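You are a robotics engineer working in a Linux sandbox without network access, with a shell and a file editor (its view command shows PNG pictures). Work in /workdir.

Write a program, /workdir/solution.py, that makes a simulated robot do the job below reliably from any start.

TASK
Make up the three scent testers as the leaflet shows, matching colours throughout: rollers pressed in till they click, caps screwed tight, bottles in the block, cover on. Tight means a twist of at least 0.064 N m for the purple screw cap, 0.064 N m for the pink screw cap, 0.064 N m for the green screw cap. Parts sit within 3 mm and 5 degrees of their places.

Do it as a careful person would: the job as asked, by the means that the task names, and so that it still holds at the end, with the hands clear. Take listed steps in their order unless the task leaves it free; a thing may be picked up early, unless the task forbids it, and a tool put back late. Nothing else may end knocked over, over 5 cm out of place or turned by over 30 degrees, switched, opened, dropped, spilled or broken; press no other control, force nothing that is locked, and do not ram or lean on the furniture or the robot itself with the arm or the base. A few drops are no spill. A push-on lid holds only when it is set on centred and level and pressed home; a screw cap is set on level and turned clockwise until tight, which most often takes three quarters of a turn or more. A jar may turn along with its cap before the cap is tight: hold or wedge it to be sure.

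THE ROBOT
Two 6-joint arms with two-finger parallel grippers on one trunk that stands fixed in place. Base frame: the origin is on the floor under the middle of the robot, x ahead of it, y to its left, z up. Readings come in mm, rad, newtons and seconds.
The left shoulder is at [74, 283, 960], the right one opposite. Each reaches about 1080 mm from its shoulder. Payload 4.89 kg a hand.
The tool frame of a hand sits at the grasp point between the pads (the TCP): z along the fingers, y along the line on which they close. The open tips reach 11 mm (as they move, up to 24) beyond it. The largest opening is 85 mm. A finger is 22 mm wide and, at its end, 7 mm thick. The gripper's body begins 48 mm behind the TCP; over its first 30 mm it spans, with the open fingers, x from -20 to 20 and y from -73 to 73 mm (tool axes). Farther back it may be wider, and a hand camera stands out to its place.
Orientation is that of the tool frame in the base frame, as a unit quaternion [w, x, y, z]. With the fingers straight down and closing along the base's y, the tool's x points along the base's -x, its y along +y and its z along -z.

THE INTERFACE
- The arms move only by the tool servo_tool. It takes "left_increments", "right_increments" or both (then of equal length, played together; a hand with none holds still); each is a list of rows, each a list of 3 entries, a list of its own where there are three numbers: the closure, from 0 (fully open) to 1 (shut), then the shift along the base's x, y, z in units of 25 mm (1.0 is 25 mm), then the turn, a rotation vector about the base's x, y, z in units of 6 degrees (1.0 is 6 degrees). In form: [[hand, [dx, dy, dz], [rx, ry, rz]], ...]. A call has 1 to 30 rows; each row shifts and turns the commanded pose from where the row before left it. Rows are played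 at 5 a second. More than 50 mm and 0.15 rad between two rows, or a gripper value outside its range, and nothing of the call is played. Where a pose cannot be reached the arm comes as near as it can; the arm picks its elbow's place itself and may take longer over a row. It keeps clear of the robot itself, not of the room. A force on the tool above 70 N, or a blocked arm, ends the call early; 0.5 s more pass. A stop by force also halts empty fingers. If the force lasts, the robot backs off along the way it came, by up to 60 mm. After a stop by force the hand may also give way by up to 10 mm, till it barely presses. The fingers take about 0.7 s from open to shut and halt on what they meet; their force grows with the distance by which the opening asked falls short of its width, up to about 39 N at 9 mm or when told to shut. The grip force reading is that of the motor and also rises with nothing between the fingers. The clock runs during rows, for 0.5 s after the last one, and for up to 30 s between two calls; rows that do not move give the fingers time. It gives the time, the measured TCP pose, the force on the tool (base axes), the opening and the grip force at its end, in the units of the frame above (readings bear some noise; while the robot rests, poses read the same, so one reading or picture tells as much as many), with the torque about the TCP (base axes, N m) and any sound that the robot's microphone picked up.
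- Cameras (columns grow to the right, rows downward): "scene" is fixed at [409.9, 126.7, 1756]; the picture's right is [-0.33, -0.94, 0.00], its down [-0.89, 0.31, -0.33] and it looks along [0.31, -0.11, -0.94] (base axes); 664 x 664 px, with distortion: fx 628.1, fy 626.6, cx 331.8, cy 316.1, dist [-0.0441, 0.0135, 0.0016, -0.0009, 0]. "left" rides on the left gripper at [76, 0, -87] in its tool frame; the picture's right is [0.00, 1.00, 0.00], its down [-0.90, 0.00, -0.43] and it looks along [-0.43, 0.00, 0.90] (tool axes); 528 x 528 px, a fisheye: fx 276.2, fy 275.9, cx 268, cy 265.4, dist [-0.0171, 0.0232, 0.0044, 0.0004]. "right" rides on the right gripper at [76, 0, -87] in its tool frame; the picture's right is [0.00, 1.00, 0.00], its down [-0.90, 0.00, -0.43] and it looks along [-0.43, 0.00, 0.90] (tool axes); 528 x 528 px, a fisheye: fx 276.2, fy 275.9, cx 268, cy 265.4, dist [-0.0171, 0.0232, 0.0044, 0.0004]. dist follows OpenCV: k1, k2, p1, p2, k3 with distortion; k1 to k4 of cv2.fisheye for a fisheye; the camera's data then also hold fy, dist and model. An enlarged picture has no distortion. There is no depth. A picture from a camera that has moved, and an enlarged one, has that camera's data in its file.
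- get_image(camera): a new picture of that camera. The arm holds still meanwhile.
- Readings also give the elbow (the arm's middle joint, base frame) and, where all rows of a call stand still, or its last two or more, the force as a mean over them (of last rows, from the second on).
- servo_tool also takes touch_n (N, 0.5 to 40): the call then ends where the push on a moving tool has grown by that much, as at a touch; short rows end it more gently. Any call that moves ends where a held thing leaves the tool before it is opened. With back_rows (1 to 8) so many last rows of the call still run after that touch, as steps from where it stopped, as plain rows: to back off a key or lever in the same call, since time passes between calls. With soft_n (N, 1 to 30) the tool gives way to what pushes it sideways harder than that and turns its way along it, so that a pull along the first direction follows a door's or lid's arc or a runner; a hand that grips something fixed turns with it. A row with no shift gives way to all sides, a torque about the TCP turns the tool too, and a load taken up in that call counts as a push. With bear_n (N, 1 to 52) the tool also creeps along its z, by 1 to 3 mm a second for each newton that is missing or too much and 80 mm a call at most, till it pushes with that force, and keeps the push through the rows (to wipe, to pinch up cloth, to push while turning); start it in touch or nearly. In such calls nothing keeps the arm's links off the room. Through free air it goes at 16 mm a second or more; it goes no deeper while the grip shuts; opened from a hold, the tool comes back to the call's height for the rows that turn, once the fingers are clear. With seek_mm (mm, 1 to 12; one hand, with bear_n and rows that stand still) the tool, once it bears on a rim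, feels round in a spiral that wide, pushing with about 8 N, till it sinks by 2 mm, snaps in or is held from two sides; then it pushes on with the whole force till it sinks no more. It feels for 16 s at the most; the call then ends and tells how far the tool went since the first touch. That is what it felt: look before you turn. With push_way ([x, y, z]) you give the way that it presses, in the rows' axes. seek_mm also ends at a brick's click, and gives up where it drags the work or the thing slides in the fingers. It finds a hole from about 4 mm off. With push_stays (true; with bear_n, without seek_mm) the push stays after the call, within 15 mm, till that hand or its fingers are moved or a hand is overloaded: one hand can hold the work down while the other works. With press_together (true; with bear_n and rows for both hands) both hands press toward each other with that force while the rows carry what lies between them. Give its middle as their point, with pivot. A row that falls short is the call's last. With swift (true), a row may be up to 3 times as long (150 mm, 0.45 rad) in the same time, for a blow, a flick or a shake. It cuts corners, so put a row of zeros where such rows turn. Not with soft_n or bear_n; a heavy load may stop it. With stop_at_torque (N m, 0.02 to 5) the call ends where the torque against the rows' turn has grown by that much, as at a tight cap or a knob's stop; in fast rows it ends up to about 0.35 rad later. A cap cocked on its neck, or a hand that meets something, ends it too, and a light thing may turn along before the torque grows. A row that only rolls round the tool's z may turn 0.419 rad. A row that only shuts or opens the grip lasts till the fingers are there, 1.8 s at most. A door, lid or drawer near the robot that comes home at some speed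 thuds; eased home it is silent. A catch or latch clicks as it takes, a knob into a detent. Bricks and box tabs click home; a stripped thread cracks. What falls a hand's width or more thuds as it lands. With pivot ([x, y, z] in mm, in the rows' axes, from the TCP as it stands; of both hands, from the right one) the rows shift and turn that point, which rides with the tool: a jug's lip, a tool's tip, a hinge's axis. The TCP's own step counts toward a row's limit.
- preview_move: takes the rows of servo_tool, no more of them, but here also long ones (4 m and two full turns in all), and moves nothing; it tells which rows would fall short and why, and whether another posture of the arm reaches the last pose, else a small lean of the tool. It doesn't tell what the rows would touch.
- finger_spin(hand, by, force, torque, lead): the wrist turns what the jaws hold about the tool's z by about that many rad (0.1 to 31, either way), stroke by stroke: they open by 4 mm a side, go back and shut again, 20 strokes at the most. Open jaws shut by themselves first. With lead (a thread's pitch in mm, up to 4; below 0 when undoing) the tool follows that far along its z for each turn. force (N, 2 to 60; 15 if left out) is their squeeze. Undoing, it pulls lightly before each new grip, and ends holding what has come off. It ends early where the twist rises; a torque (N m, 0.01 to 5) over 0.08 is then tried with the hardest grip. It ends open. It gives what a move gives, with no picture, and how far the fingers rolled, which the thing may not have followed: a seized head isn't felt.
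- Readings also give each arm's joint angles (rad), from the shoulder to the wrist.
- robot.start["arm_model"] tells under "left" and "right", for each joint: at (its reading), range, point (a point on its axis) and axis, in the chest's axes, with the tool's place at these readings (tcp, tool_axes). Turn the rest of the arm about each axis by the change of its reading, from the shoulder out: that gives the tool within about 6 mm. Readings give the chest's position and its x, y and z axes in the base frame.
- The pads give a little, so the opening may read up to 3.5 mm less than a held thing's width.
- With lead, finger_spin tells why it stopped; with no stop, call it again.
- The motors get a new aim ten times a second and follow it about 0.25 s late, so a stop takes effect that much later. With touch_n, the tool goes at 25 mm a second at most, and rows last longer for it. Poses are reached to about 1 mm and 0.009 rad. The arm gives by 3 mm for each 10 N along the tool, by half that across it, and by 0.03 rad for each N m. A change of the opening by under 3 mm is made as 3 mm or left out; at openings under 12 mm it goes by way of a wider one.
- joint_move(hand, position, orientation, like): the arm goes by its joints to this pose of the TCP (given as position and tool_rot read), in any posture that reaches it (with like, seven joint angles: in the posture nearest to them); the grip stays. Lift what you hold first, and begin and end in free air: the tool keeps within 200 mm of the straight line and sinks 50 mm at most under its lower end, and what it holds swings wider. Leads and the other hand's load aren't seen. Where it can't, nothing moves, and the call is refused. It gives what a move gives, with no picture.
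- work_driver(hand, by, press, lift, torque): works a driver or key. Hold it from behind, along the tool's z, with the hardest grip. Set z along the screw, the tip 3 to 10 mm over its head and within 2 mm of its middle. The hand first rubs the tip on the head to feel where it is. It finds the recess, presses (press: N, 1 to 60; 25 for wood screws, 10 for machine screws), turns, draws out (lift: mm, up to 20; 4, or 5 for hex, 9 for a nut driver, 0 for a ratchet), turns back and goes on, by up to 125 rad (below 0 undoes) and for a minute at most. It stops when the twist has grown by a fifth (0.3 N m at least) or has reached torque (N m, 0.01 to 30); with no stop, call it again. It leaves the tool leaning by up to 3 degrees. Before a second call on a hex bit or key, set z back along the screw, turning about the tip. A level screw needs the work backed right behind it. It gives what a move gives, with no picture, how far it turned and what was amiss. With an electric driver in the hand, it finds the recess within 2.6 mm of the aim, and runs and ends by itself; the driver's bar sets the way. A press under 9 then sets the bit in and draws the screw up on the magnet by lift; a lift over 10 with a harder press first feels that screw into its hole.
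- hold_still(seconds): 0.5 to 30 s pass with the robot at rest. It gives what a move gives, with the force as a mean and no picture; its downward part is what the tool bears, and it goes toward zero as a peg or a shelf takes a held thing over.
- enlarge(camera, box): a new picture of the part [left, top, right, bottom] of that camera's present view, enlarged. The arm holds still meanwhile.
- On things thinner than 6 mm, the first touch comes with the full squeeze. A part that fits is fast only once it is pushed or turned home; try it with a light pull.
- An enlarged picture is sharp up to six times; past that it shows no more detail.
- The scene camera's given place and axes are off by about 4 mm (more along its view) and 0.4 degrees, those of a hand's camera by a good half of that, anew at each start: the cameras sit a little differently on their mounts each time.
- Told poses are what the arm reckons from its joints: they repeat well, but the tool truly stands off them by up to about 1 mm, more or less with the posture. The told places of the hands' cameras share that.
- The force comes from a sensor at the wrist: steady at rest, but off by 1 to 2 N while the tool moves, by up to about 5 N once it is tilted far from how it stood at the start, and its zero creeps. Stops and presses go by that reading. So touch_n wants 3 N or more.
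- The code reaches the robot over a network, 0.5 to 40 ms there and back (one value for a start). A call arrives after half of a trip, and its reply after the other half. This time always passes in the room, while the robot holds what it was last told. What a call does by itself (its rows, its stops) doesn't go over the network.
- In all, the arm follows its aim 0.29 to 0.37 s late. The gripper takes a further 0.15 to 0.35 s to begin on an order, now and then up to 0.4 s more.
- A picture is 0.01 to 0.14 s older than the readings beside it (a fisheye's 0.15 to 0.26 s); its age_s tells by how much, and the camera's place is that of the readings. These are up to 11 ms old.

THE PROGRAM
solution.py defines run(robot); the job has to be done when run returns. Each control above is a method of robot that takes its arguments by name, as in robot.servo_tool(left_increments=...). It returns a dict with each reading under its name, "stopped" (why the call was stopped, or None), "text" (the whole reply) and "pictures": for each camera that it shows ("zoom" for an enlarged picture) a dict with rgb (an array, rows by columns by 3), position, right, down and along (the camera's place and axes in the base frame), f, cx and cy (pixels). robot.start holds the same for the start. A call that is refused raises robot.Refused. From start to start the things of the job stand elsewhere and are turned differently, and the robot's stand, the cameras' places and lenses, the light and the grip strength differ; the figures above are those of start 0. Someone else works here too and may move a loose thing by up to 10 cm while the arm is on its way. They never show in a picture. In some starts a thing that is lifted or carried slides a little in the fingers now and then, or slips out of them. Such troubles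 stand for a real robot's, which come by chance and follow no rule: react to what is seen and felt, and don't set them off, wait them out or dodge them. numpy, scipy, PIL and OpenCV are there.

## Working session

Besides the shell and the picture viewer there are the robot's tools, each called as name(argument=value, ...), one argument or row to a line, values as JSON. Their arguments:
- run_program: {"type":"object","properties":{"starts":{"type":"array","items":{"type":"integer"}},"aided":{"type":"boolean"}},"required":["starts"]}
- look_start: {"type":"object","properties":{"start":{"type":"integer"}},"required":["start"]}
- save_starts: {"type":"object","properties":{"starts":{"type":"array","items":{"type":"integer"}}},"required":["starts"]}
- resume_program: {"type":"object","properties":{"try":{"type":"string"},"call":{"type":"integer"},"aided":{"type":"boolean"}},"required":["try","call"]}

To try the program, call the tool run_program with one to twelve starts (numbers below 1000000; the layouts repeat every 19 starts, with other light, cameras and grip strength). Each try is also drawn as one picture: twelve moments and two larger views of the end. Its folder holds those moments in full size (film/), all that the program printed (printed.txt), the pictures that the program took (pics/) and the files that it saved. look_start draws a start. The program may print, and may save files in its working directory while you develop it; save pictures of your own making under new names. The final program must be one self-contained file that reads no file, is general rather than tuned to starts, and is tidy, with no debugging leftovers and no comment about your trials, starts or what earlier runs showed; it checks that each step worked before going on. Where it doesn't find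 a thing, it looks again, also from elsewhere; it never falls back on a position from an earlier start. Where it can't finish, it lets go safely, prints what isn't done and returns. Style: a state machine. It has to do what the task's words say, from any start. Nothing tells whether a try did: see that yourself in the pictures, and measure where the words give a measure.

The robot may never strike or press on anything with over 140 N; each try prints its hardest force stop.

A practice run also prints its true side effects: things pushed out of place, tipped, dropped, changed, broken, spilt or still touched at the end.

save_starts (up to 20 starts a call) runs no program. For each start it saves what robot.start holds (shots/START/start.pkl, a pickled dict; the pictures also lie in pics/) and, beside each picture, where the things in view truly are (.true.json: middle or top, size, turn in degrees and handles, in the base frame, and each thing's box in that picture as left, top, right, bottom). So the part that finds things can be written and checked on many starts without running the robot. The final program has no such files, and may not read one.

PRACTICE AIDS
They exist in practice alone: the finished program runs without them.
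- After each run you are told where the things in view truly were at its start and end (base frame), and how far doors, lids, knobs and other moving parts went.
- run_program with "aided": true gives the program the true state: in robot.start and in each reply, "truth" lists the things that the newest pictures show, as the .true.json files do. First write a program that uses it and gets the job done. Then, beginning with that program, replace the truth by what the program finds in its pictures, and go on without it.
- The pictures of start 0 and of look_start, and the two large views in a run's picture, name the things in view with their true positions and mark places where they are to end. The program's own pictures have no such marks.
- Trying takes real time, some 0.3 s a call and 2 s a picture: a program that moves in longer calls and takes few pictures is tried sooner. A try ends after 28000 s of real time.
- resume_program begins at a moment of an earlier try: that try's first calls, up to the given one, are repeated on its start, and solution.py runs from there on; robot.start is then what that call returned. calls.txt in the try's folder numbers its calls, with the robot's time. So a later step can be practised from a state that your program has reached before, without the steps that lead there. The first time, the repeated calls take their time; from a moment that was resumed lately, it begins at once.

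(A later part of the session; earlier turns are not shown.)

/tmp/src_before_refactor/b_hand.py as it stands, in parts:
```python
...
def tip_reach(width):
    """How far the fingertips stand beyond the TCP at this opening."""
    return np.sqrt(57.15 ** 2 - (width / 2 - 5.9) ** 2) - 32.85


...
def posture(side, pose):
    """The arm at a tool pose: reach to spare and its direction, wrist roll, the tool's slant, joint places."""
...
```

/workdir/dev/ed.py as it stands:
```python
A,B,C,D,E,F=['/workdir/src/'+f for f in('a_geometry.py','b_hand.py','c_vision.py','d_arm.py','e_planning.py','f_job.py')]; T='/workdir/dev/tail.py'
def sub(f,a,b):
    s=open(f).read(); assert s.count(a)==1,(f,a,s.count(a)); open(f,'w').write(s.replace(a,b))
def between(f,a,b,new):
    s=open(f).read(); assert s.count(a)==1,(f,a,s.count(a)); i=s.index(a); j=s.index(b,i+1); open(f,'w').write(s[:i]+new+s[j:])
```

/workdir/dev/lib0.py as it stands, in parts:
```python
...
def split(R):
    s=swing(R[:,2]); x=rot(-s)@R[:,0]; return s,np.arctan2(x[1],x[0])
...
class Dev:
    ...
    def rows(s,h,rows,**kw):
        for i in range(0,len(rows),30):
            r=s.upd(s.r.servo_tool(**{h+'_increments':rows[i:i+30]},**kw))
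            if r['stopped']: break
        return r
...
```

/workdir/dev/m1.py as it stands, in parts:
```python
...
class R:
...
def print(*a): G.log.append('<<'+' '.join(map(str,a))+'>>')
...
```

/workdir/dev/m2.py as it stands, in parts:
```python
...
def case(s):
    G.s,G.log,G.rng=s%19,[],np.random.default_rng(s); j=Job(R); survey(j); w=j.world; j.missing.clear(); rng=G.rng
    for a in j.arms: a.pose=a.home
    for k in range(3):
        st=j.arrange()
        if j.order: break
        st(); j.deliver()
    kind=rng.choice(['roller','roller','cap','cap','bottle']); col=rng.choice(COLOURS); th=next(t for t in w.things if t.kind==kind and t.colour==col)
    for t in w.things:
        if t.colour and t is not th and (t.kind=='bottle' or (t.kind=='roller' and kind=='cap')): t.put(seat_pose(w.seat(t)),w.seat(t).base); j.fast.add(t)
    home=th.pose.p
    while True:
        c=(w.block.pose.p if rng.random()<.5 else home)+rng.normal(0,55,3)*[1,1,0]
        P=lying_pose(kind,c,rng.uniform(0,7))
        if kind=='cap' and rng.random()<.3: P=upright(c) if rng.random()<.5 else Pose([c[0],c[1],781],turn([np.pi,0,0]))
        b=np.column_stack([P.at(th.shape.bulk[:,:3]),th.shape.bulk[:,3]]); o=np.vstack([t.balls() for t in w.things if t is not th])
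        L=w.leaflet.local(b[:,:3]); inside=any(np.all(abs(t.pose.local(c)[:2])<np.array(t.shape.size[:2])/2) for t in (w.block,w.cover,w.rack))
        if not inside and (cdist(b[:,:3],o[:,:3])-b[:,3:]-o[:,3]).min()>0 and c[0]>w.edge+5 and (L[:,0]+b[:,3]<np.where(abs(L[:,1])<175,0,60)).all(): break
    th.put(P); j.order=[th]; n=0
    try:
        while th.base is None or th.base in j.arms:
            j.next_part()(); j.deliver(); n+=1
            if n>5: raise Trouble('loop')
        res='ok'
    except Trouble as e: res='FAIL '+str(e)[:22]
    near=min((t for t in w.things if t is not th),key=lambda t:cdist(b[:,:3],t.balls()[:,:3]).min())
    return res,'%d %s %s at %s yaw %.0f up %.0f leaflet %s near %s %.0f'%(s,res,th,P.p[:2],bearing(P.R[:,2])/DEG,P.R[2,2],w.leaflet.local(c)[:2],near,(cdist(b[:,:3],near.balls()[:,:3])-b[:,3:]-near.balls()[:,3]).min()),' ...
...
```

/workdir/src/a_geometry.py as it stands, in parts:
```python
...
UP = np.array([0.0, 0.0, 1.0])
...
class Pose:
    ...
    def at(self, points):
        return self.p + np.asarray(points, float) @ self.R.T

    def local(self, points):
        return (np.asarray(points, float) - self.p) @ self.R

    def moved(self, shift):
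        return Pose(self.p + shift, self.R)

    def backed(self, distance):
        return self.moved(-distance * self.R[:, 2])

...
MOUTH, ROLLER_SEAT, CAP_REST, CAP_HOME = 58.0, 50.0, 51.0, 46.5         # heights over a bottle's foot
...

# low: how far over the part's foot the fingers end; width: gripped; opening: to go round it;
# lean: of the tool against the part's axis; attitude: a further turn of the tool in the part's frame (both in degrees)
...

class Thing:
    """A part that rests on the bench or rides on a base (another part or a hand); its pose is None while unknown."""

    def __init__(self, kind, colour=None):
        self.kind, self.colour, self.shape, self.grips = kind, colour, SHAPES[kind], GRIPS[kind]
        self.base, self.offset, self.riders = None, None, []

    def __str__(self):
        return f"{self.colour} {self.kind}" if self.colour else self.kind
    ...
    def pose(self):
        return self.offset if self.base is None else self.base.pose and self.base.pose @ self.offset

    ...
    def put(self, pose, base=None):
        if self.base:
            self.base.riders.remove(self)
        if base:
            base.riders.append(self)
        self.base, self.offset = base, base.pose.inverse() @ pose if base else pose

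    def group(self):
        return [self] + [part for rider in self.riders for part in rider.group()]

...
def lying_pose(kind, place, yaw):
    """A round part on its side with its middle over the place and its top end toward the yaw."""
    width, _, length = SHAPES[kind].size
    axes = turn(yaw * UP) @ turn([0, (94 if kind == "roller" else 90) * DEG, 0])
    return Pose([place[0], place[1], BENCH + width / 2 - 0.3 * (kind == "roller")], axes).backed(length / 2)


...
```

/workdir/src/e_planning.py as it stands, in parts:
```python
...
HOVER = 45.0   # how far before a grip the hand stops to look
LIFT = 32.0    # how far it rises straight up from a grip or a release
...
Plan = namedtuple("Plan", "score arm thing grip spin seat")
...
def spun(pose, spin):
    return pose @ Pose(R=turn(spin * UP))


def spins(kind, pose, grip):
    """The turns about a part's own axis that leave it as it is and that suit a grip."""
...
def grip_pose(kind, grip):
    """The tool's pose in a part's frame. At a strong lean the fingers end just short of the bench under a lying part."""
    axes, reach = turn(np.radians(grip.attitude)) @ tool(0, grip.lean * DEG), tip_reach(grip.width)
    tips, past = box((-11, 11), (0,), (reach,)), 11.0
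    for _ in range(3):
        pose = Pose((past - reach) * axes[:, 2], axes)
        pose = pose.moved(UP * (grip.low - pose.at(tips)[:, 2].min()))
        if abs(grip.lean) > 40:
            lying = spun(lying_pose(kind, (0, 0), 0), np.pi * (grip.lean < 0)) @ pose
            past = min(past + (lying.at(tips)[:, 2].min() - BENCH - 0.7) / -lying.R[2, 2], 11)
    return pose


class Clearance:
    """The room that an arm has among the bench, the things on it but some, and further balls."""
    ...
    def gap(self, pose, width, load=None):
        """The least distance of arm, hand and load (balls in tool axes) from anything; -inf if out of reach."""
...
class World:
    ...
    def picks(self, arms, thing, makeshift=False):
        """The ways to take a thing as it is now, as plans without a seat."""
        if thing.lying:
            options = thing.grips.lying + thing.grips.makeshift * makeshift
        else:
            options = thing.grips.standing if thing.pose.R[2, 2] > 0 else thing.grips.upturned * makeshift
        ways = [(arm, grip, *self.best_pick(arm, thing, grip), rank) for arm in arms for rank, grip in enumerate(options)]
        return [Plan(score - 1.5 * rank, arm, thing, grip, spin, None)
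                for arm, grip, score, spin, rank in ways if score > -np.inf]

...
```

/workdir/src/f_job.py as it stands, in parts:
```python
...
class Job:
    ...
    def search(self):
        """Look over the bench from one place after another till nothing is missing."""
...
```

View /tmp/a.png

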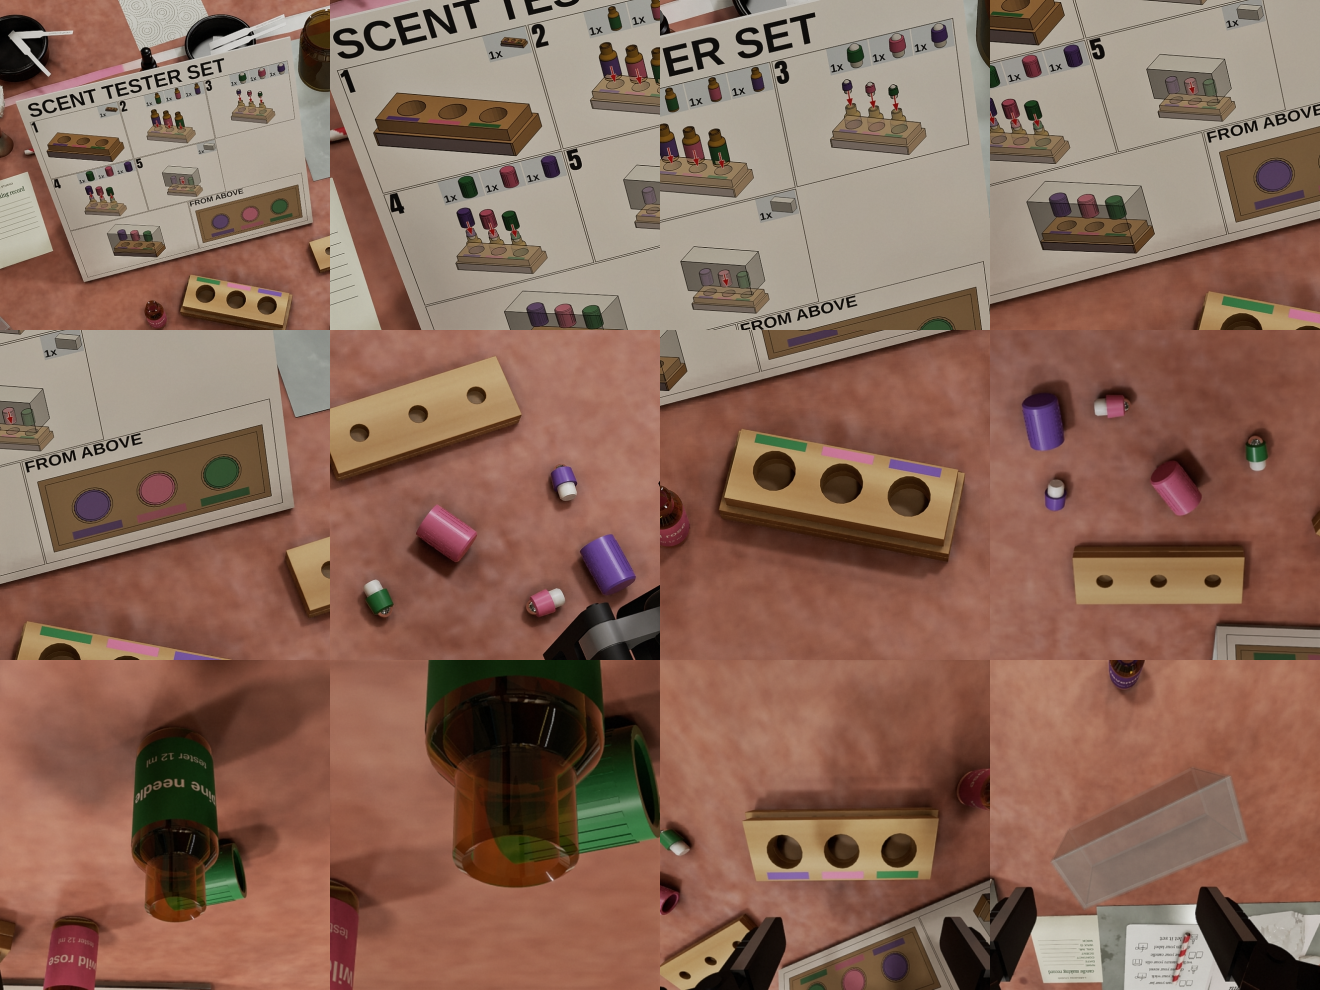

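```bash
cd /workdir && cat > dev/near.py <<'EOF'
"""near misses in the logs of batches"""
import sys,glob,re,numpy as np
for f in sorted(sum((glob.glob('/workdir/runs/%s_*/log.txt'%b) for b in sys.argv[1:]),[])):
    L=open(f).read().split('\n'); out=[]; n=0; cur=''
    num=lambda s:np.array([float(x) for x in re.search(r'\[([^\]]*)\]',s).group(1).split()])
    for l in L:
        c=(l.split() or ['',''])[1]
        if 'FETCH' in l: cur=' '.join(l.split()[3:7])
        if "['touch']" in l: n+=1
        if 'lowered' in l:
            if n>3: out.append('%s %d probes %s'%(c,n,cur))
            n=0
        if 'grasp' in l or 'PRESSED' in l or 'held err' in l: n=0
        if ('block [' in l or 'hover' in l) and 'err' in l:
            e=np.linalg.norm(num(l[l.index('err'):])[:2])
            if 2.2<e<20: out.append('%s %s err %.1f %s'%(c,'block' if 'block [' in l else 'hover',e,cur))
        if 'held err' in l:
            e=num(l[l.index('err'):])
            if np.linalg.norm(e)>2.5: out.append('%s held %s %s'%(c,e,cur))
        if 'twist' in l and (' True' not in l or eval(l[l.index('['):])[-1]<0.19): out.append(l[:150])
        if 'thud' in l or 'crack' in l: out.append(l[:100])
        if 'Trouble' in l: out.append(l[5:80])
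    print(f.split('/')[-2],'|'.join(out))
EOF
python3 dev/near.py 031 032 | cut -c1-600
```

```text
031_start19 #474 Trouble: the cover is not where it was
031_start20 #418 held [ 2.6 -0.9 -0.7] green cap right 72
031_start21 #392 Trouble: the green cap is not where it was
031_start22 #89 Trouble: the pink bottle slipped out of the fingers|#287 Trouble: the block is not where it was|#424 Trouble: the green cap is not where it was|#442 Trouble: there is no way to handle the pink bottle|#460 Trouble: there is no way to handle the pink bottle|#478 Trouble: there is no way to handle the pink bottle|#496 Trouble: there is no way to handle the pink bottle
031_start23 #244 hover err 2.9 pink cap left 60
031_start24 #155 Trouble: the pink roller slipped out of the fingers|#345 block err 6.5 green cap right 72|#398 25 probes green cap right 72|#398 Trouble: the green cap did not come to stand at its place
031_start25 #449 Trouble: there is no room to turn the purple cap
031_start26 
031_start27 #287 Trouble: the pink cap is not where it was
031_start28 
032_start22 #54 held [-1.2  0.3  5.6] purple bottle left 0|#92 Trouble: the pink bottle slipped out of the fingers
032_start29 #66 Trouble: the green cap is not where it was|#140 held [-0.2 -0.6  4.1] pink bottle left 0|#279 Trouble: the pink cap slipped out of the fingers
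032_start30 #281 hover err 2.7 purple cap left 48
032_start31 #273 Trouble: the purple cap is not where it was
032_start32 #472 Trouble: the cover is not where it was
032_start33 
032_start34 
032_start35 
032_start36 #480 Trouble: the cover is not where it was
032_start37 
```

```bash
cd /workdir && for f in runs/*/log.txt; do grep -H -A3 "left the tool" $f | grep -E "left the tool|Trouble|truth moved" | sed -e 's/runs.//; s/.log.txt//; s/the commanded pose is now the measured one//; s/the held thing left the tool//; s/Trouble: the//; s/slipped out of the fingers//' | cut -c1-150; done | awk '{$1=$1};1' | head -90; ls runs/*/log.txt | wc -l
```

```text
019_start2: 221 #143 !! ['heard: thud', 'stopped in row 26 (left hand): ; '] [796.9, 107.5, 1008.7] [-0.1, 0.1, -0.4]
019_start2- 221 #143 pink roller
019_start2- 223 #145 ** truth moved pink roller [690.0, -94.0, 847.0] -> [803.0, 112.0, 762.0] 30.0 0
019_start2:1056 #651 !! ['heard: thud', 'stopped in row 12 (left hand): ; '] [643.1, 189.0, 1020.4] [-0.6, 0.4, 0.6]
019_start2:1056 #651 left arm did not get through: stopped in row 12 (left hand): ;
019_start2:1063 #653 cpu 25 {'the pink roller did not come to stand at its place': 1, 'the pink roller ': 1, 'the purple cap lay otherwise than though
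023_start2: 611 #353 !! ['stopped in row 3 (left hand): ; '] [694.9, -39.1, 881.3] [-0.4, 0.0, 0.8]
023_start2- 611 #353 purple bottle
024_start2: 319 #200 !! ['stopped in row 30 (right hand): ; '] [779.7, -230.7, 838.8] [0.1, 0.6, -0.7]
024_start2- 319 #200 green roller
024_start2- 329 #204 ** truth moved purple screw cap [738.0, -277.0, 761.0] -> [759.0, -216.0, 762.0] 129.0 90
024_start2: 615 #374 !! ['stopped in row 3 (left hand): ; '] [703.2, -81.9, 881.5] [0.0, 0.6, 0.1]
024_start2- 615 #374 pink bottle
026_start11: 154 #109 !! ['stopped in row 11 (left hand): ; '] [736.4, -154.7, 821.3] [0.3, -0.5, -1.1]
026_start11- 154 #109 pink roller
026_start11- 160 #112 ** truth moved pink roller [749.0, -226.0, 790.0] -> [753.0, -182.0, 757.0] 49.0 94
026_start7: 60 #47 !! ['stopped in row 3 (right hand): ; '] [666.7, -80.1, 852.3] [-0.2, -0.2, -0.5]
026_start7- 60 #47 green bottle
026_start7: 363 #238 !! ['stopped in row 3 (left hand): ; '] [665.2, -247.3, 808.7] [-0.4, 0.8, -1.9]
026_start7- 363 #238 pink cap
026_start9: 70 #48 !! ['stopped in row 3 (left hand): ; '] [856.7, -47.9, 853.7] [-0.5, 0.1, -0.4]
026_start9- 70 #48 green bottle
026_start9: 849 #486 !! ['stopped in row 5 (left hand): ; '] [768.4, 268.1, 950.8] [-0.1, -0.2, -0.9]
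026_start9- 849 #486 cover
026_start9- 854 #489 ** truth moved clear cover [771.0, 271.0, 821.0] -> [788.0, 226.0, 793.0] 22.0 60
028_start14: 138 #92 !! ['stopped in row 3 (left hand): ; '] [739.7, 260.2, 852.2] [-0.1, 0.1, -0.5]
028_start14- 138 #92 green bottle
028_start14- 144 #95 ** truth moved green tester bottle [740.0, 260.0, 779.0] -> [723.0, 225.0, 763.0] 154.0 90
028_start16: 488 #327 !! ['heard: thud', 'stopped in row 13 (left hand): ; '] [639.3, -92.7, 885.5] [3.7, 0.4, 0.7]
028_start16- 488 #327 pink cap
028_start16- 494 #330 ** truth moved pink screw cap [640.0, -134.0, 794.0] -> [646.0, -148.0, 765.0] -54.0 0
031_start22: 130 #89 !! ['stopped in row 3 (left hand): ; '] [837.0, 134.0, 852.8] [0.0, 0.0, -0.7]
031_start22- 130 #89 pink bottle
031_start22- 136 #92 ** truth moved pink tester bottle [837.0, 134.0, 779.0] -> [855.0, 171.0, 763.0] 154.0 90
031_start24: 231 #155 !! ['stopped in row 3 (right hand): ; '] [755.0, -373.7, 808.3] [0.1, 0.8, 0.2]
031_start24- 231 #155 pink roller
031_start24- 241 #159 ** truth moved pink roller [763.0, -367.0, 757.0] -> [788.0, -348.0, 757.0] 139.0 94
032_start22: 134 #92 !! ['stopped in row 6 (left hand): ; '] [778.0, 58.2, 902.6] [-0.3, -0.1, 0.0]
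032_start22- 134 #92 pink bottle
032_start22- 136 #94 ** truth moved pink tester bottle [837.0, 134.0, 811.0] -> [798.0, 84.0, 779.0] 157.0 0
032_start29: 421 #279 !! ['stopped in row 25 (right hand): ; '] [789.9, -144.6, 832.6] [0.6, -0.2, 0.2]
032_start29- 421 #279 pink cap
032_start29- 432 #283 ** truth moved pink screw cap [803.0, -194.0, 793.0] -> [794.0, -156.0, 762.0] 61.0 90
52
```

```bash
cd /workdir && python3 - <<'EOF'
exec(open('/workdir/dev/ed.py').read())
s=open(A).read()
i=s.index("# low: how far over"); j=s.index("class Thing:")
print(s[i:j])
EOF
cp dev/m2.py dev/m4.py; python3 - <<'EOF'
s=open('/workdir/dev/m4.py').read()
s=s.replace("        P=lying_pose(kind,c,rng.uniform(0,7))\n","""        P=lying_pose(kind,c,rng.uniform(0,7))
        l=w.leaflet.local(P.at(th.shape.bulk[:,:3])); P=P.moved((-(l[:,0]+th.shape.bulk[:,3]).max()+1.5-abs(rng.normal(0,3)))*w.leaflet.R[:,0]); c=P.at(UP*th.shape.size[2]/2)
        if abs(l[:,1]).max()>170: continue
""").replace("if kind=='cap' and rng.random()<.3","if 0").replace("np.where(abs(L[:,1])<175,0,60)","2")
open('/workdir/dev/m4.py','w').write(s)
EOF
export OMP_NUM_THREADS=1; (timeout 560 python3 dev/m4.py "range(0,30)" > /tmp/m1.txt 2>&1 & timeout 560 python3 dev/m4.py "range(30,60)" > /tmp/m2.txt 2>&1; wait); cut -c1-200 /tmp/m1.txt /tmp/m2.txt
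```

```text
# low: how far over the part's foot the fingers end; width: gripped; opening: to go round it;
# lean: of the tool against the part's axis; attitude: a further turn of the tool in the part's frame (both in degrees)
Grip = namedtuple("Grip", "low width opening lean attitude", defaults=[(0, 0, 0)])
# those that take a standing and a lying part to its seat; those that only lay down a lying or an upturned one anew
Grips = namedtuple("Grips", "standing lying makeshift upturned", defaults=[(), (), ()])


def grips(low, width, opening, leans, attitudes=((0, 0, 0),)):
    return tuple(Grip(low, width, opening, lean, attitude) for lean in leans for attitude in attitudes)


TOP_GRIP, BODY_GRIP = Grip(CAP_HOME + 19, 22.4, 31, 0), Grip(8, 24.8, 50, 78)   # on a tester's cap and on its bottle
BY_THE_LABEL = grips(14, 24.8, 34, (90, -90, 62, -62, 120, -120))
ENDWISE = (90, -90, 116, -116, 64, -64), [(90, 0, 0)]   # the fingers close along the part's axis
EITHER_WAY = (0, 0, 0), (0, 0, 180)
GRIPS = {
    "bottle": Grips(grips(46, 16.3, 30, (0, 15, 30)), grips(46, 16.3, 30, (76, 62, 50)),
                    BY_THE_LABEL + grips(46, 16.3, 30, (90, -90))),
    "tester": Grips((TOP_GRIP,), grips(*TOP_GRIP[:3], (76, 62, 50)), BY_THE_LABEL + grips(*TOP_GRIP[:3], (90, -90))),
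    "roller": Grips(grips(7.5, 13.9, 22, (0,)), grips(7.5, 13.9, 22, (84, 78, 74)),
                    grips(7.5, 13.9, 22, (94, -94, 106, -106, -82, 124, -124)) + grips(0, 13.9, 22, (62, -62))
                    + grips(11.7, 23, 31, *ENDWISE),
                    grips(7.5, 13.9, 22, (140, 128))),
    "cap": Grips(grips(5, 22.4, 31, (0, 20)), grips(5, 22.4, 31, (72, 60, 48)),
                 grips(5, 22.4, 31, (90, -90, 112, -112, -68, 130, -130, -50)) + grips(15.5, 30.7, 39, *ENDWISE),
                 grips(5, 22.4, 31, (140, 128))),
    "cover": Grips(grips(58, 54, 74, (0, 12, -12, 22, -22))),
    "block": Grips(grips(20, 46, 56, (0, 12, -12, 22, -22), EITHER_WAY)),
    "rack": Grips(grips(3, 44, 56, (0, 12, -12), EITHER_WAY)),
}



0 FAIL there is no way to han green cap at [858. 175.] yaw -122 up 0 leaflet [-16.  91.] near block 50 
1 FAIL there is no way to han pink bottle at [948. -40.] yaw 104 up 0 leaflet [-18. -25.] near block 33 
2 FAIL there is no way to han pink cap at [897. -55.] yaw -59 up 0 leaflet [-16.  13.] near rack 145 
3 FAIL there is no way to han green roller at [872.  96.] yaw -31 up -0 leaflet [-13.  30.] near block 87 
4 FAIL there is no way to han green cap at [968.   1.] yaw 145 up 0 leaflet [-18.  46.] near block 61 RELAY-block:r0(22)
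5 FAIL there is no way to han purple roller at [845.  32.] yaw 94 up -0 leaflet [-7. 76.] near block 93 
9 FAIL there is no way to han green cap at [878. 144.] yaw -46 up 0 leaflet [-18. 156.] near block 21 
10 FAIL there is no way to han pink cap at [994. 109.] yaw -89 up 0 leaflet [-12.  70.] near green cap 57 RELAY-block:l0(22)
11 FAIL there is no way to han purple roller at [939.  14.] yaw 139 up -0 leaflet [-15. -89.] near rack 39 
12 FAIL there is no way to han green roller at [855. -21.] yaw 68 up -0 leaflet [ -8. -34.] near block 24 
13 FAIL there is no way to han pink roller at [871.  56.] yaw 12 up -0 leaflet [-13. -52.] near block 31 
15 FAIL there is no way to han pink cap at [933.  65.] yaw -110 up 0 leaflet [-18. -10.] near block 42 
16 FAIL there is no way to han pink cap at [786.  78.] yaw -100 up 0 leaflet [-12.   2.] near block 2 
18 FAIL there is no way to han purple cap at [895.  85.] yaw 76 up 0 leaflet [-13.  30.] near cover 36 
20 FAIL there is no way to han purple roller at [936. -67.] yaw -34 up -0 leaflet [-18. -87.] near green cap 41 
21 FAIL there is no way to han purple cap at [ 919. -184.] yaw -123 up 0 leaflet [ -20. -115.] near rack 31 
22 FAIL there is no way to han purple roller at [870.  90.] yaw 18 up -0 leaflet [-14.  33.] near block 84 
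23 FAIL there is no way to han purple roller at [ 960. -109.] yaw 38 up -0 leaflet [-14. -67.] near block 56 RELAY-block:r0(22)
24 FAIL there is no way to han purple cap at [844. -93.] yaw 84 up 0 leaflet [-12. -45.] near rack 83 
25 FAIL there is no way to han pink cap at [923. 123.] yaw -54 up 0 leaflet [-16.  96.] near block 7 RELAY-block:l0(20)
28 FAIL there is no way to han pink roller at [887.  37.] yaw 27 up -0 leaflet [-12.  64.] near block 31 
29 FAIL there is no way to han pink roller at [1000.   28.] yaw 95 up -0 leaflet [-9. 16.] near green cap 26 RELAY-block:l0(15)
22 of 30 [0, 1, 2, 3, 4, 5, 9, 10, 11, 12, 13, 15, 16, 18, 20, 21, 22, 23, 24, 25, 28, 29]
33 FAIL there is no way to han green roller at [893.   9.] yaw 73 up -0 leaflet [ -9. 109.] near block 59 
34 FAIL there is no way to han green roller at [941.  -4.] yaw 132 up -0 leaflet [-12. -55.] near pink cap 32 
35 FAIL there is no way to han purple roller at [788.  28.] yaw -117 up -0 leaflet [-12. -43.] near block 32 
36 FAIL there is no way to han green cap at [854.   1.] yaw 96 up 0 leaflet [-13.  39.] near block 12 
37 FAIL there is no way to han purple cap at [910.  31.] yaw 145 up 0 leaflet [-19. -29.] near block 90 
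39 FAIL there is no way to han pink bottle at [937.  88.] yaw 119 up 0 leaflet [-24. 101.] near block 30 
40 FAIL there is no way to han green cap at [ 917. -117.] yaw 133 up 0 leaflet [-17. -24.] near rack 112 
41 FAIL there is no way to han green cap at [867.  87.] yaw -53 up 0 leaflet [-19.  14.] near block 77 
43 FAIL there is no way to han pink cap at [847. -32.] yaw -124 up 0 leaflet [-18. -12.] near block 93 
44 FAIL there is no way to han pink cap at [937. -99.] yaw -43 up 0 leaflet [ -16. -124.] near rack 20 RELAY-block:l12(18)
45 FAIL there is no way to han purple roller at [ 846. -122.] yaw 84 up -0 leaflet [  -7. -120.] near rack 20 
48 FAIL there is no way to han pink cap at [982. -29.] yaw 48 up 0 leaflet [-18. -41.] near green cap 17 RELAY-block:l0(17)
49 FAIL there is no way to han pink roller at [922.  77.] yaw 39 up -0 leaflet [-14. -26.] near block 22 
55 FAIL there is no way to han green roller at [845. -48.] yaw 19 up -0 leaflet [-11. -21.] near block 16 
56 FAIL there is no way to han pink cap at [901. -32.] yaw 78 up 0 leaflet [-16. -87.] near rack 50 
57 FAIL there is no way to han purple cap at [837.  12.] yaw -65 up 0 leaflet [-14. -73.] near block 45 
16 of 30 [33, 34, 35, 36, 37, 39, 40, 41, 43, 44, 45, 48, 49, 55, 56, 57]
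```

```bash
cd /workdir && python3 - <<'EOF'
exec(open('/workdir/dev/ed.py').read())
s=open(A).read()
i=s.index("# low: how far over"); j=s.index("class Thing:")
s=s[:i]+'''# low: how far over the part's foot the fingers end; width: gripped; opening: to go round it; lean: of the tool against
# the part's axis; attitude: a further turn in the part's frame (both in degrees); aside: a shift along the tool's x
Grip = namedtuple("Grip", "low width opening lean attitude aside", defaults=[(0, 0, 0), 0])
# those that take a standing and a lying part to its seat; those that only lay down a lying or an upturned one anew
Grips = namedtuple("Grips", "standing lying makeshift upturned", defaults=[(), (), ()])


def grips(low, width, opening, leans, attitudes=((0, 0, 0),), asides=(0,)):
    return tuple(Grip(low, width, opening, lean, attitude, aside)
                 for aside in asides for lean in leans for attitude in attitudes)


TOP_GRIP, BODY_GRIP = Grip(CAP_HOME + 19, 22.4, 31, 0), Grip(8, 24.8, 50, 78)   # on a tester's cap and on its bottle
STEEP = 90, -90, 116, -116, 64, -64                 # leans that come down steeply on a lying part
ENDWISE, EITHER_WAY = [(90, 0, 0)], [(0, 0, 0), (0, 0, 180)]   # attitudes
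BY_THE_LABEL = grips(14, 24.8, 34, (90, -90, 62, -62, 120, -120), asides=(0, 14, -14))
GRIPS = {
    "bottle": Grips(grips(46, 16.3, 30, (0, 15, 30)), grips(46, 16.3, 30, (76, 62, 50)),
                    BY_THE_LABEL + grips(46, 16.3, 30, (90, -90)) + grips(29, 58, 66, STEEP, ENDWISE, (0, 7, -7))),
    "tester": Grips((TOP_GRIP,), grips(*TOP_GRIP[:3], (76, 62, 50)), BY_THE_LABEL + grips(*TOP_GRIP[:3], (90, -90))),
    "roller": Grips(grips(7.5, 13.9, 22, (0,)), grips(7.5, 13.9, 22, (84, 78, 74)),
                    grips(7.5, 13.9, 22, (94, -94, 106, -106, -82, 124, -124)) + grips(0, 13.9, 22, (62, -62))
                    + grips(11.7, 23, 30, STEEP, ENDWISE, (0, 8, -8))
                    + grips(-10, 13.9, 20, (90, -90, 70, -70)) + grips(13, 13.9, 20, (94, -94, 112, -112)),
                    grips(7.5, 13.9, 22, (140, 128))),
    "cap": Grips(grips(5, 22.4, 31, (0, 20)), grips(5, 22.4, 31, (72, 60, 48)),
                 grips(5, 22.4, 31, (90, -90, 112, -112, -68, 130, -130, -50))
                 + grips(15.5, 30.7, 38, STEEP, ENDWISE, (0, 8, -8)) + grips(5, 22.4, 29, STEEP, asides=(15, -15)),
                 grips(5, 22.4, 31, (140, 128))),
    "cover": Grips(grips(58, 54, 74, (0, 12, -12, 22, -22))),
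    "block": Grips(grips(20, 46, 56, (0, 12, -12, 22, -22), EITHER_WAY)),
    "rack": Grips(grips(3, 44, 56, (0, 12, -12), EITHER_WAY, (0, 30, -30))),
}


'''+s[j:]
open(A,'w').write(s)
sub(E,"""        pose = pose.moved(UP * (grip.low - pose.at(tips)[:, 2].min()))
""","""        pose = pose.moved(UP * (grip.low - pose.at(tips)[:, 2].min()) + grip.aside * axes[:, 0])
""")
sub(E,"Plan(score - 1.5 * rank, arm","Plan(score - min(1.5 * rank, 5 + rank / 10), arm")
EOF
export OMP_NUM_THREADS=1; (timeout 560 python3 dev/m4.py "range(0,30)" > /tmp/m1.txt 2>&1 & timeout 560 python3 dev/m4.py "range(30,60)" > /tmp/m2.txt 2>&1; wait); cut -c1-200 /tmp/m1.txt /tmp/m2.txt
```

```text
3 FAIL there is no way to han green roller at [872.  96.] yaw -31 up -0 leaflet [-13.  30.] near block 87 
11 FAIL there is no way to han purple roller at [939.  14.] yaw 139 up -0 leaflet [-15. -89.] near rack 39 
12 FAIL there is no way to han green roller at [855. -21.] yaw 68 up -0 leaflet [ -8. -34.] near block 24 
13 FAIL there is no way to han pink roller at [871.  56.] yaw 12 up -0 leaflet [-13. -52.] near block 31 
20 FAIL there is no way to han purple roller at [936. -67.] yaw -34 up -0 leaflet [-18. -87.] near green cap 41 
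22 FAIL there is no way to han purple roller at [870.  90.] yaw 18 up -0 leaflet [-14.  33.] near block 84 
23 FAIL there is no way to han purple roller at [ 960. -109.] yaw 38 up -0 leaflet [-14. -67.] near block 56 RELAY-block:r0(22)
28 FAIL there is no way to han pink roller at [887.  37.] yaw 27 up -0 leaflet [-12.  64.] near block 31 
8 of 30 [3, 11, 12, 13, 20, 22, 23, 28]
34 FAIL there is no way to han green roller at [941.  -4.] yaw 132 up -0 leaflet [-12. -55.] near pink cap 32 
40 FAIL there is no way to han green cap at [ 917. -117.] yaw 133 up 0 leaflet [-17. -24.] near rack 112 
43 FAIL there is no way to han pink cap at [847. -32.] yaw -124 up 0 leaflet [-18. -12.] near block 93 
44 FAIL there is no way to han pink cap at [937. -99.] yaw -43 up 0 leaflet [ -16. -124.] near rack 20 RELAY-block:l12(18)
45 FAIL there is no way to han purple roller at [ 846. -122.] yaw 84 up -0 leaflet [  -7. -120.] near rack 20 
48 FAIL there is no way to han pink cap at [982. -29.] yaw 48 up 0 leaflet [-18. -41.] near green cap 17 RELAY-block:r-22(19)
49 FAIL there is no way to han pink roller at [922.  77.] yaw 39 up -0 leaflet [-14. -26.] near block 22 
55 FAIL there is no way to han green roller at [845. -48.] yaw 19 up -0 leaflet [-11. -21.] near block 16 
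57 FAIL there is no way to han purple cap at [837.  12.] yaw -65 up 0 leaflet [-14. -73.] near block 45 
9 of 30 [34, 40, 43, 44, 45, 48, 49, 55, 57]
```

```bash
cd /workdir && cat > /tmp/t.py <<'EOF'
src=open('/workdir/dev/m4.py').read().split('bad=[]')[0]
src=src.replace("th.put(P); j.order=[th]; n=0","th.put(P); return j,w,th")
exec(src)
for s in (3,13,22,28,45,40,57,11):
    j,w,th=case(s); rows=[]
    for arm in j.arms:
        room=Clearance(w,arm,th.group())
        for g in th.grips.lying+th.grips.makeshift:
            P=spun(th.pose,spins(th.kind,th.pose,g)[0])@grip_pose(th.kind,g)
            gs=[room.gap(q,g.opening) for q in (P,P.backed(HOVER),P.moved(LIFT*UP))]
            rows.append((round(min(gs),1),np.round(gs,1).tolist(),arm.name,tuple(g),round(posture(arm.side,P).roll,2)))
    builtins.print(s,len(w.picks(j.arms,th,True)))
    for r in sorted(rows)[::-1][:3]: builtins.print('   ',r)
EOF
python3 /tmp/t.py | sed 's/np.float64//g'
```

```text
3 0
    ((-4.9), [-4.9, 20.3, 1.7], 'left', (7.5, 13.9, 22, 124, (0, 0, 0), 0), (-2.82))
    ((-4.9), [-4.9, 20.3, 1.7], 'left', (7.5, 13.9, 22, -124, (0, 0, 0), 0), (0.32))
    ((-14.3), [-14.3, 7.0, -8.5], 'left', (13, 13.9, 20, 112, (0, 0, 0), 0), (-2.82))
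13 0
    ((-3.2), [-3.2, 4.8, 2.8], 'right', (7.5, 13.9, 22, 124, (0, 0, 0), 0), (-2.97))
    ((-3.2), [-3.2, 4.8, 2.8], 'right', (7.5, 13.9, 22, -124, (0, 0, 0), 0), (0.17))
    ((-3.2), [-3.2, 4.8, 2.8], 'left', (7.5, 13.9, 22, 124, (0, 0, 0), 0), (2.65))
22 0
    ((-1.9), [-1.9, 25.6, 4.0], 'left', (7.5, 13.9, 22, 124, (0, 0, 0), 0), (2.58))
    ((-3.6), [-3.6, 23.3, 4.0], 'right', (7.5, 13.9, 22, -124, (0, 0, 0), 0), (0.1))
    ((-3.6), [-3.6, 23.3, 4.0], 'left', (7.5, 13.9, 22, -124, (0, 0, 0), 0), (-0.56))
28 0
    ((-5.7), [-5.7, 18.7, 1.2], 'right', (7.5, 13.9, 22, -124, (0, 0, 0), 0), (-0.11))
    ((-5.7), [-5.7, 18.7, 1.2], 'left', (7.5, 13.9, 22, 124, (0, 0, 0), 0), (2.36))
    ((-5.7), [-5.7, 18.7, 1.2], 'left', (7.5, 13.9, 22, -124, (0, 0, 0), 0), (-0.78))
45 0
    ((-5.5), [-5.5, 0.0, 1.3], 'right', (11.7, 23, 30, 116, (90, 0, 0), 0), (-2.82))
    ((-5.5), [-5.5, 0.0, 1.3], 'right', (11.7, 23, 30, -64, (90, 0, 0), 0), (-2.82))
    ((-5.5), [-5.5, 0.0, 1.3], 'left', (11.7, 23, 30, 116, (90, 0, 0), 0), (2.77))
40 0
    ((-1.6), [-1.6, 20.7, 4.0], 'right', (15.5, 30.7, 38, 116, (90, 0, 0), -8), (2.57))
    ((-1.6), [-1.6, 20.7, 4.0], 'right', (15.5, 30.7, 38, -64, (90, 0, 0), -8), (2.57))
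    ((-3.1), [-3.1, 16.8, 3.2], 'right', (5, 22.4, 29, 64, (0, 0, 0), 15), (1.12))
57 0
    ((-1.3), [-1.3, 9.9, 7.6], 'right', (15.5, 30.7, 38, 64, (90, 0, 0), 8), (-0.1))
    ((-1.3), [-1.3, 9.9, 7.6], 'right', (15.5, 30.7, 38, -116, (90, 0, 0), 8), (-0.1))
    ((-1.3), [-1.3, 9.9, 7.6], 'left', (15.5, 30.7, 38, 64, (90, 0, 0), 8), (-0.83))
11 0
    ((-4.2), [-4.2, 21.0, 2.0], 'left', (0, 13.9, 22, -62, (0, 0, 0), 0), (-2.7))
    ((-4.3), [-4.3, 21.0, 2.0], 'left', (0, 13.9, 22, 62, (0, 0, 0), 0), (0.44))
    ((-5.7), [-5.7, 18.9, 2.4], 'right', (11.7, 23, 30, 116, (90, 0, 0), -8), (2.59))
```

```bash
cd /workdir && python3 - <<'EOF'
exec(open('/workdir/dev/ed.py').read())
sub(A,"""STEEP = 90, -90, 116, -116, 64, -64                 # leans that come down steeply on a lying part
ENDWISE, EITHER_WAY = [(90, 0, 0)], [(0, 0, 0), (0, 0, 180)]   # attitudes
""","""ENDWISE = (90, 116, 64), ((90, 0, 0), (-90, 0, 0)), (0, 9, -9)                 # the fingers close along the part's axis
EITHER_WAY = (0, 0, 0), (0, 0, 180)
""")
sub(A,"grips(29, 58, 66, STEEP, ENDWISE, (0, 7, -7))","grips(29, 58, 66, *ENDWISE)")
sub(A,"""                    + grips(11.7, 23, 30, STEEP, ENDWISE, (0, 8, -8))
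                    + grips(-10, 13.9, 20, (90, -90, 70, -70)) + grips(13, 13.9, 20, (94, -94, 112, -112)),
""","""                    + grips(11.7, 23, 30, *ENDWISE) + grips(-6, 13.9, 20, (120, -120)) + grips(11, 13.9, 20, (66, -66)),
""")
sub(A,"grips(15.5, 30.7, 38, STEEP, ENDWISE, (0, 8, -8)) + grips(5, 22.4, 29, STEEP, asides=(15, -15)),","grips(15.5, 30.7, 38, *ENDWISE) + grips(-8, 22.4, 29, (116, -116)) + grips(19, 22.4, 29, (64, -64)),")
EOF
cat > /tmp/t2.py <<'EOF'
exec(open('/workdir/dev/m1.py').read().split("if __name__")[0])
np.set_printoptions(precision=1)
for kind in('roller','cap','bottle'):
    for g in GRIPS[kind].makeshift:
        P=spun(lying_pose(kind,(0,0),0),np.pi*(g.lean<0))@grip_pose(kind,g); r=tip_reach(g.width)
        c=P.at([[-11,0,r],[11,0,r]])-[0,0,750]
        if g.lean>0 and (g.attitude[0]>=0): builtins.print(kind,tuple(g),c[0],c[1],P.R[:,2])
EOF
python3 /tmp/t2.py
export OMP_NUM_THREADS=1; (timeout 560 python3 dev/m4.py "range(0,30)" > /tmp/m1.txt 2>&1 & timeout 560 python3 dev/m4.py "range(30,60)" > /tmp/m2.txt 2>&1; wait); cut -c1-200 /tmp/m1.txt /tmp/m2.txt
```

```text
roller (7.5, 13.9, 22, 94, (0, 0, 0), 0) [-4.7  0.   0.7] [17.3  0.   0.7] [ 0.  0. -1.]
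roller (7.5, 13.9, 22, 106, (0, 0, 0), 0) [-4.7  0.   0.7] [16.9  0.   5.3] [ 0.2  0.  -1. ]
roller (7.5, 13.9, 22, 124, (0, 0, 0), 0) [-4.7  0.   0.7] [14.4  0.  11.7] [ 0.5  0.  -0.9]
roller (0, 13.9, 22, 62, (0, 0, 0), 0) [-11.4   0.   12.3] [7.3 0.  0.7] [-0.5  0.  -0.8]
roller (11.7, 23, 30, 90, (90, 0, 0), 0) [-0.5 11.   0.7] [ -0.5 -11.    0.7] [-0.1  0.  -1. ]
roller (11.7, 23, 30, 116, (90, 0, 0), 0) [-0.5  9.1  0.7] [  0.2 -10.7  10.3] [-0.1 -0.4 -0.9]
roller (11.7, 23, 30, 64, (90, 0, 0), 0) [ 0.2 10.7 10.3] [-0.5 -9.1  0.7] [-0.1  0.4 -0.9]
roller (11.7, 23, 30, 90, (90, 0, 0), 9) [-0.5  2.   0.7] [ -0.5 -20.    0.7] [-0.1  0.  -1. ]
roller (11.7, 23, 30, 116, (90, 0, 0), 9) [-0.5 -1.   0.7] [  0.2 -20.7  10.3] [-0.1 -0.4 -0.9]
roller (11.7, 23, 30, 64, (90, 0, 0), 9) [ 0.2  0.7 10.3] [ -0.5 -19.1   0.7] [-0.1  0.4 -0.9]
roller (11.7, 23, 30, 90, (90, 0, 0), -9) [-0.5 20.   0.7] [-0.5 -2.   0.7] [-0.1  0.  -1. ]
roller (11.7, 23, 30, 116, (90, 0, 0), -9) [-0.5 19.1  0.7] [ 0.2 -0.7 10.3] [-0.1 -0.4 -0.9]
roller (11.7, 23, 30, 64, (90, 0, 0), -9) [ 0.2 20.7 10.3] [-0.5  1.   0.7] [-0.1  0.4 -0.9]
roller (-6, 13.9, 20, 120, (0, 0, 0), 0) [-18.2   0.    0.7] [ 1.6  0.  10.3] [ 0.4  0.  -0.9]
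roller (11, 13.9, 20, 66, (0, 0, 0), 0) [-0.4  0.  11. ] [19.   0.   0.7] [-0.5  0.  -0.9]
cap (5, 22.4, 31, 90, (0, 0, 0), 0) [-10.5   0.    0.7] [11.5  0.   0.7] [ 0.  0. -1.]
cap (5, 22.4, 31, 112, (0, 0, 0), 0) [-10.5   0.    0.7] [9.9 0.  8.9] [ 0.4  0.  -0.9]
cap (5, 22.4, 31, 130, (0, 0, 0), 0) [-10.5   0.    0.7] [ 6.4  0.  14.8] [ 0.6  0.  -0.8]
cap (15.5, 30.7, 38, 90, (90, 0, 0), 0) [ 0.  11.   0.7] [  0.  -11.    0.7] [ 0.  0. -1.]
cap (15.5, 30.7, 38, 116, (90, 0, 0), 0) [-0.   7.   0.7] [  0.  -12.8  10.3] [ 0.  -0.4 -0.9]
cap (15.5, 30.7, 38, 64, (90, 0, 0), 0) [-0.  12.8 10.3] [-0.  -7.   0.7] [ 0.   0.4 -0.9]
cap (15.5, 30.7, 38, 90, (90, 0, 0), 9) [0.  2.  0.7] [  0.  -20.    0.7] [ 0.  0. -1.]
cap (15.5, 30.7, 38, 116, (90, 0, 0), 9) [-0.  -3.   0.7] [  0.  -22.8  10.4] [ 0.  -0.4 -0.9]
cap (15.5, 30.7, 38, 64, (90, 0, 0), 9) [-0.   2.8 10.3] [ -0.  -17.    0.7] [ 0.   0.4 -0.9]
cap (15.5, 30.7, 38, 90, (90, 0, 0), -9) [ 0.  20.   0.7] [ 0.  -2.   0.7] [ 0.  0. -1.]
cap (15.5, 30.7, 38, 116, (90, 0, 0), -9) [-0.  17.   0.7] [ 0.  -2.8 10.3] [ 0.  -0.4 -0.9]
cap (15.5, 30.7, 38, 64, (90, 0, 0), -9) [-0.  22.8 10.4] [0.  3.  0.7] [ 0.   0.4 -0.9]
cap (-8, 22.4, 29, 116, (0, 0, 0), 0) [-23.5   0.    0.7] [-3.7  0.  10.3] [ 0.4  0.  -0.9]
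cap (19, 22.4, 29, 64, (0, 0, 0), 0) [ 3.5  0.  10.3] [23.3  0.   0.7] [-0.4  0.  -0.9]
bottle (14, 24.8, 34, 90, (0, 0, 0), 0) [-15.    0.    1.5] [7.  0.  1.5] [ 0.  0. -1.]
bottle (14, 24.8, 34, 62, (0, 0, 0), 0) [-15.   0.  11.] [4.4 0.  0.7] [-0.5  0.  -0.9]
bottle (14, 24.8, 34, 120, (0, 0, 0), 0) [-15.    0.    0.7] [ 4.1  0.  11.7] [ 0.5  0.  -0.9]
bottle (14, 24.8, 34, 90, (0, 0, 0), 14) [-1.   0.   1.5] [21.   0.   1.5] [ 0.  0. -1.]
bottle (14, 24.8, 34, 62, (0, 0, 0), 14) [-2.6  0.  11. ] [16.8  0.   0.7] [-0.5  0.  -0.9]
bottle (14, 24.8, 34, 120, (0, 0, 0), 14) [-2.9  0.   4.5] [16.2  0.  15.5] [ 0.5  0.  -0.9]
bottle (14, 24.8, 34, 90, (0, 0, 0), -14) [-29.    0.    1.5] [-7.   0.   1.5] [ 0.  0. -1.]
bottle (14, 24.8, 34, 62, (0, 0, 0), -14) [-27.4   0.   14.5] [-7.9  0.   4.2] [-0.5  0.  -0.9]
bottle (14, 24.8, 34, 120, (0, 0, 0), -14) [-27.1   0.    0.7] [-8.1  0.  11.7] [ 0.5  0.  -0.9]
bottle (46, 16.3, 30, 90, (0, 0, 0), 0) [17.   0.   1.5] [39.   0.   1.5] [ 0.  0. -1.]
bottle (29, 58, 66, 90, (90, 0, 0), 0) [ 0.  11.   1.5] [  0.  -11.    1.5] [ 0.  0. -1.]
bottle (29, 58, 66, 116, (90, 0, 0), 0) [0.  6.5 0.7] [  0.  -13.3  10.3] [ 0.  -0.4 -0.9]
bottle (29, 58, 66, 64, (90, 0, 0), 0) [-0.  13.3 10.3] [ 0.  -6.5  0.7] [ 0.   0.4 -0.9]
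bottle (29, 58, 66, 90, (90, 0, 0), 9) [0.  2.  1.5] [  0.  -20.    1.5] [ 0.  0. -1.]
bottle (29, 58, 66, 116, (90, 0, 0), 9) [ 0.  -3.   1.7] [  0.  -22.8  11.4] [ 0.  -0.4 -0.9]
bottle (29, 58, 66, 64, (90, 0, 0), 9) [-0.   3.3 10.3] [  0.  -16.5   0.7] [ 0.   0.4 -0.9]
bottle (29, 58, 66, 90, (90, 0, 0), -9) [ 0.  20.   1.5] [ 0.  -2.   1.5] [ 0.  0. -1.]
bottle (29, 58, 66, 116, (90, 0, 0), -9) [ 0.  16.5  0.7] [ 0.  -3.3 10.3] [ 0.  -0.4 -0.9]
bottle (29, 58, 66, 64, (90, 0, 0), -9) [-0.  22.8 11.4] [0.  3.  1.7] [ 0.   0.4 -0.9]
11 FAIL there is no way to han purple roller at [939.  14.] yaw 139 up -0 leaflet [-15. -89.] near rack 39 
12 FAIL there is no way to han green roller at [855. -21.] yaw 68 up -0 leaflet [ -8. -34.] near block 24 
2 of 30 [11, 12]
34 FAIL there is no way to han green roller at [941.  -4.] yaw 132 up -0 leaflet [-12. -55.] near pink cap 32 
40 FAIL there is no way to han green cap at [ 917. -117.] yaw 133 up 0 leaflet [-17. -24.] near rack 112 
43 FAIL there is no way to han pink cap at [847. -32.] yaw -124 up 0 leaflet [-18. -12.] near block 93 
44 FAIL there is no way to han pink cap at [937. -99.] yaw -43 up 0 leaflet [ -16. -124.] near rack 20 RELAY-block:l12(18)
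45 FAIL there is no way to han purple roller at [ 846. -122.] yaw 84 up -0 leaflet [  -7. -120.] near rack 20 
48 FAIL there is no way to han pink cap at [982. -29.] yaw 48 up 0 leaflet [-18. -41.] near green cap 17 RELAY-block:r-22(19)
49 FAIL there is no way to han pink roller at [922.  77.] yaw 39 up -0 leaflet [-14. -26.] near block 22 
7 of 30 [34, 40, 43, 44, 45, 48, 49]
```

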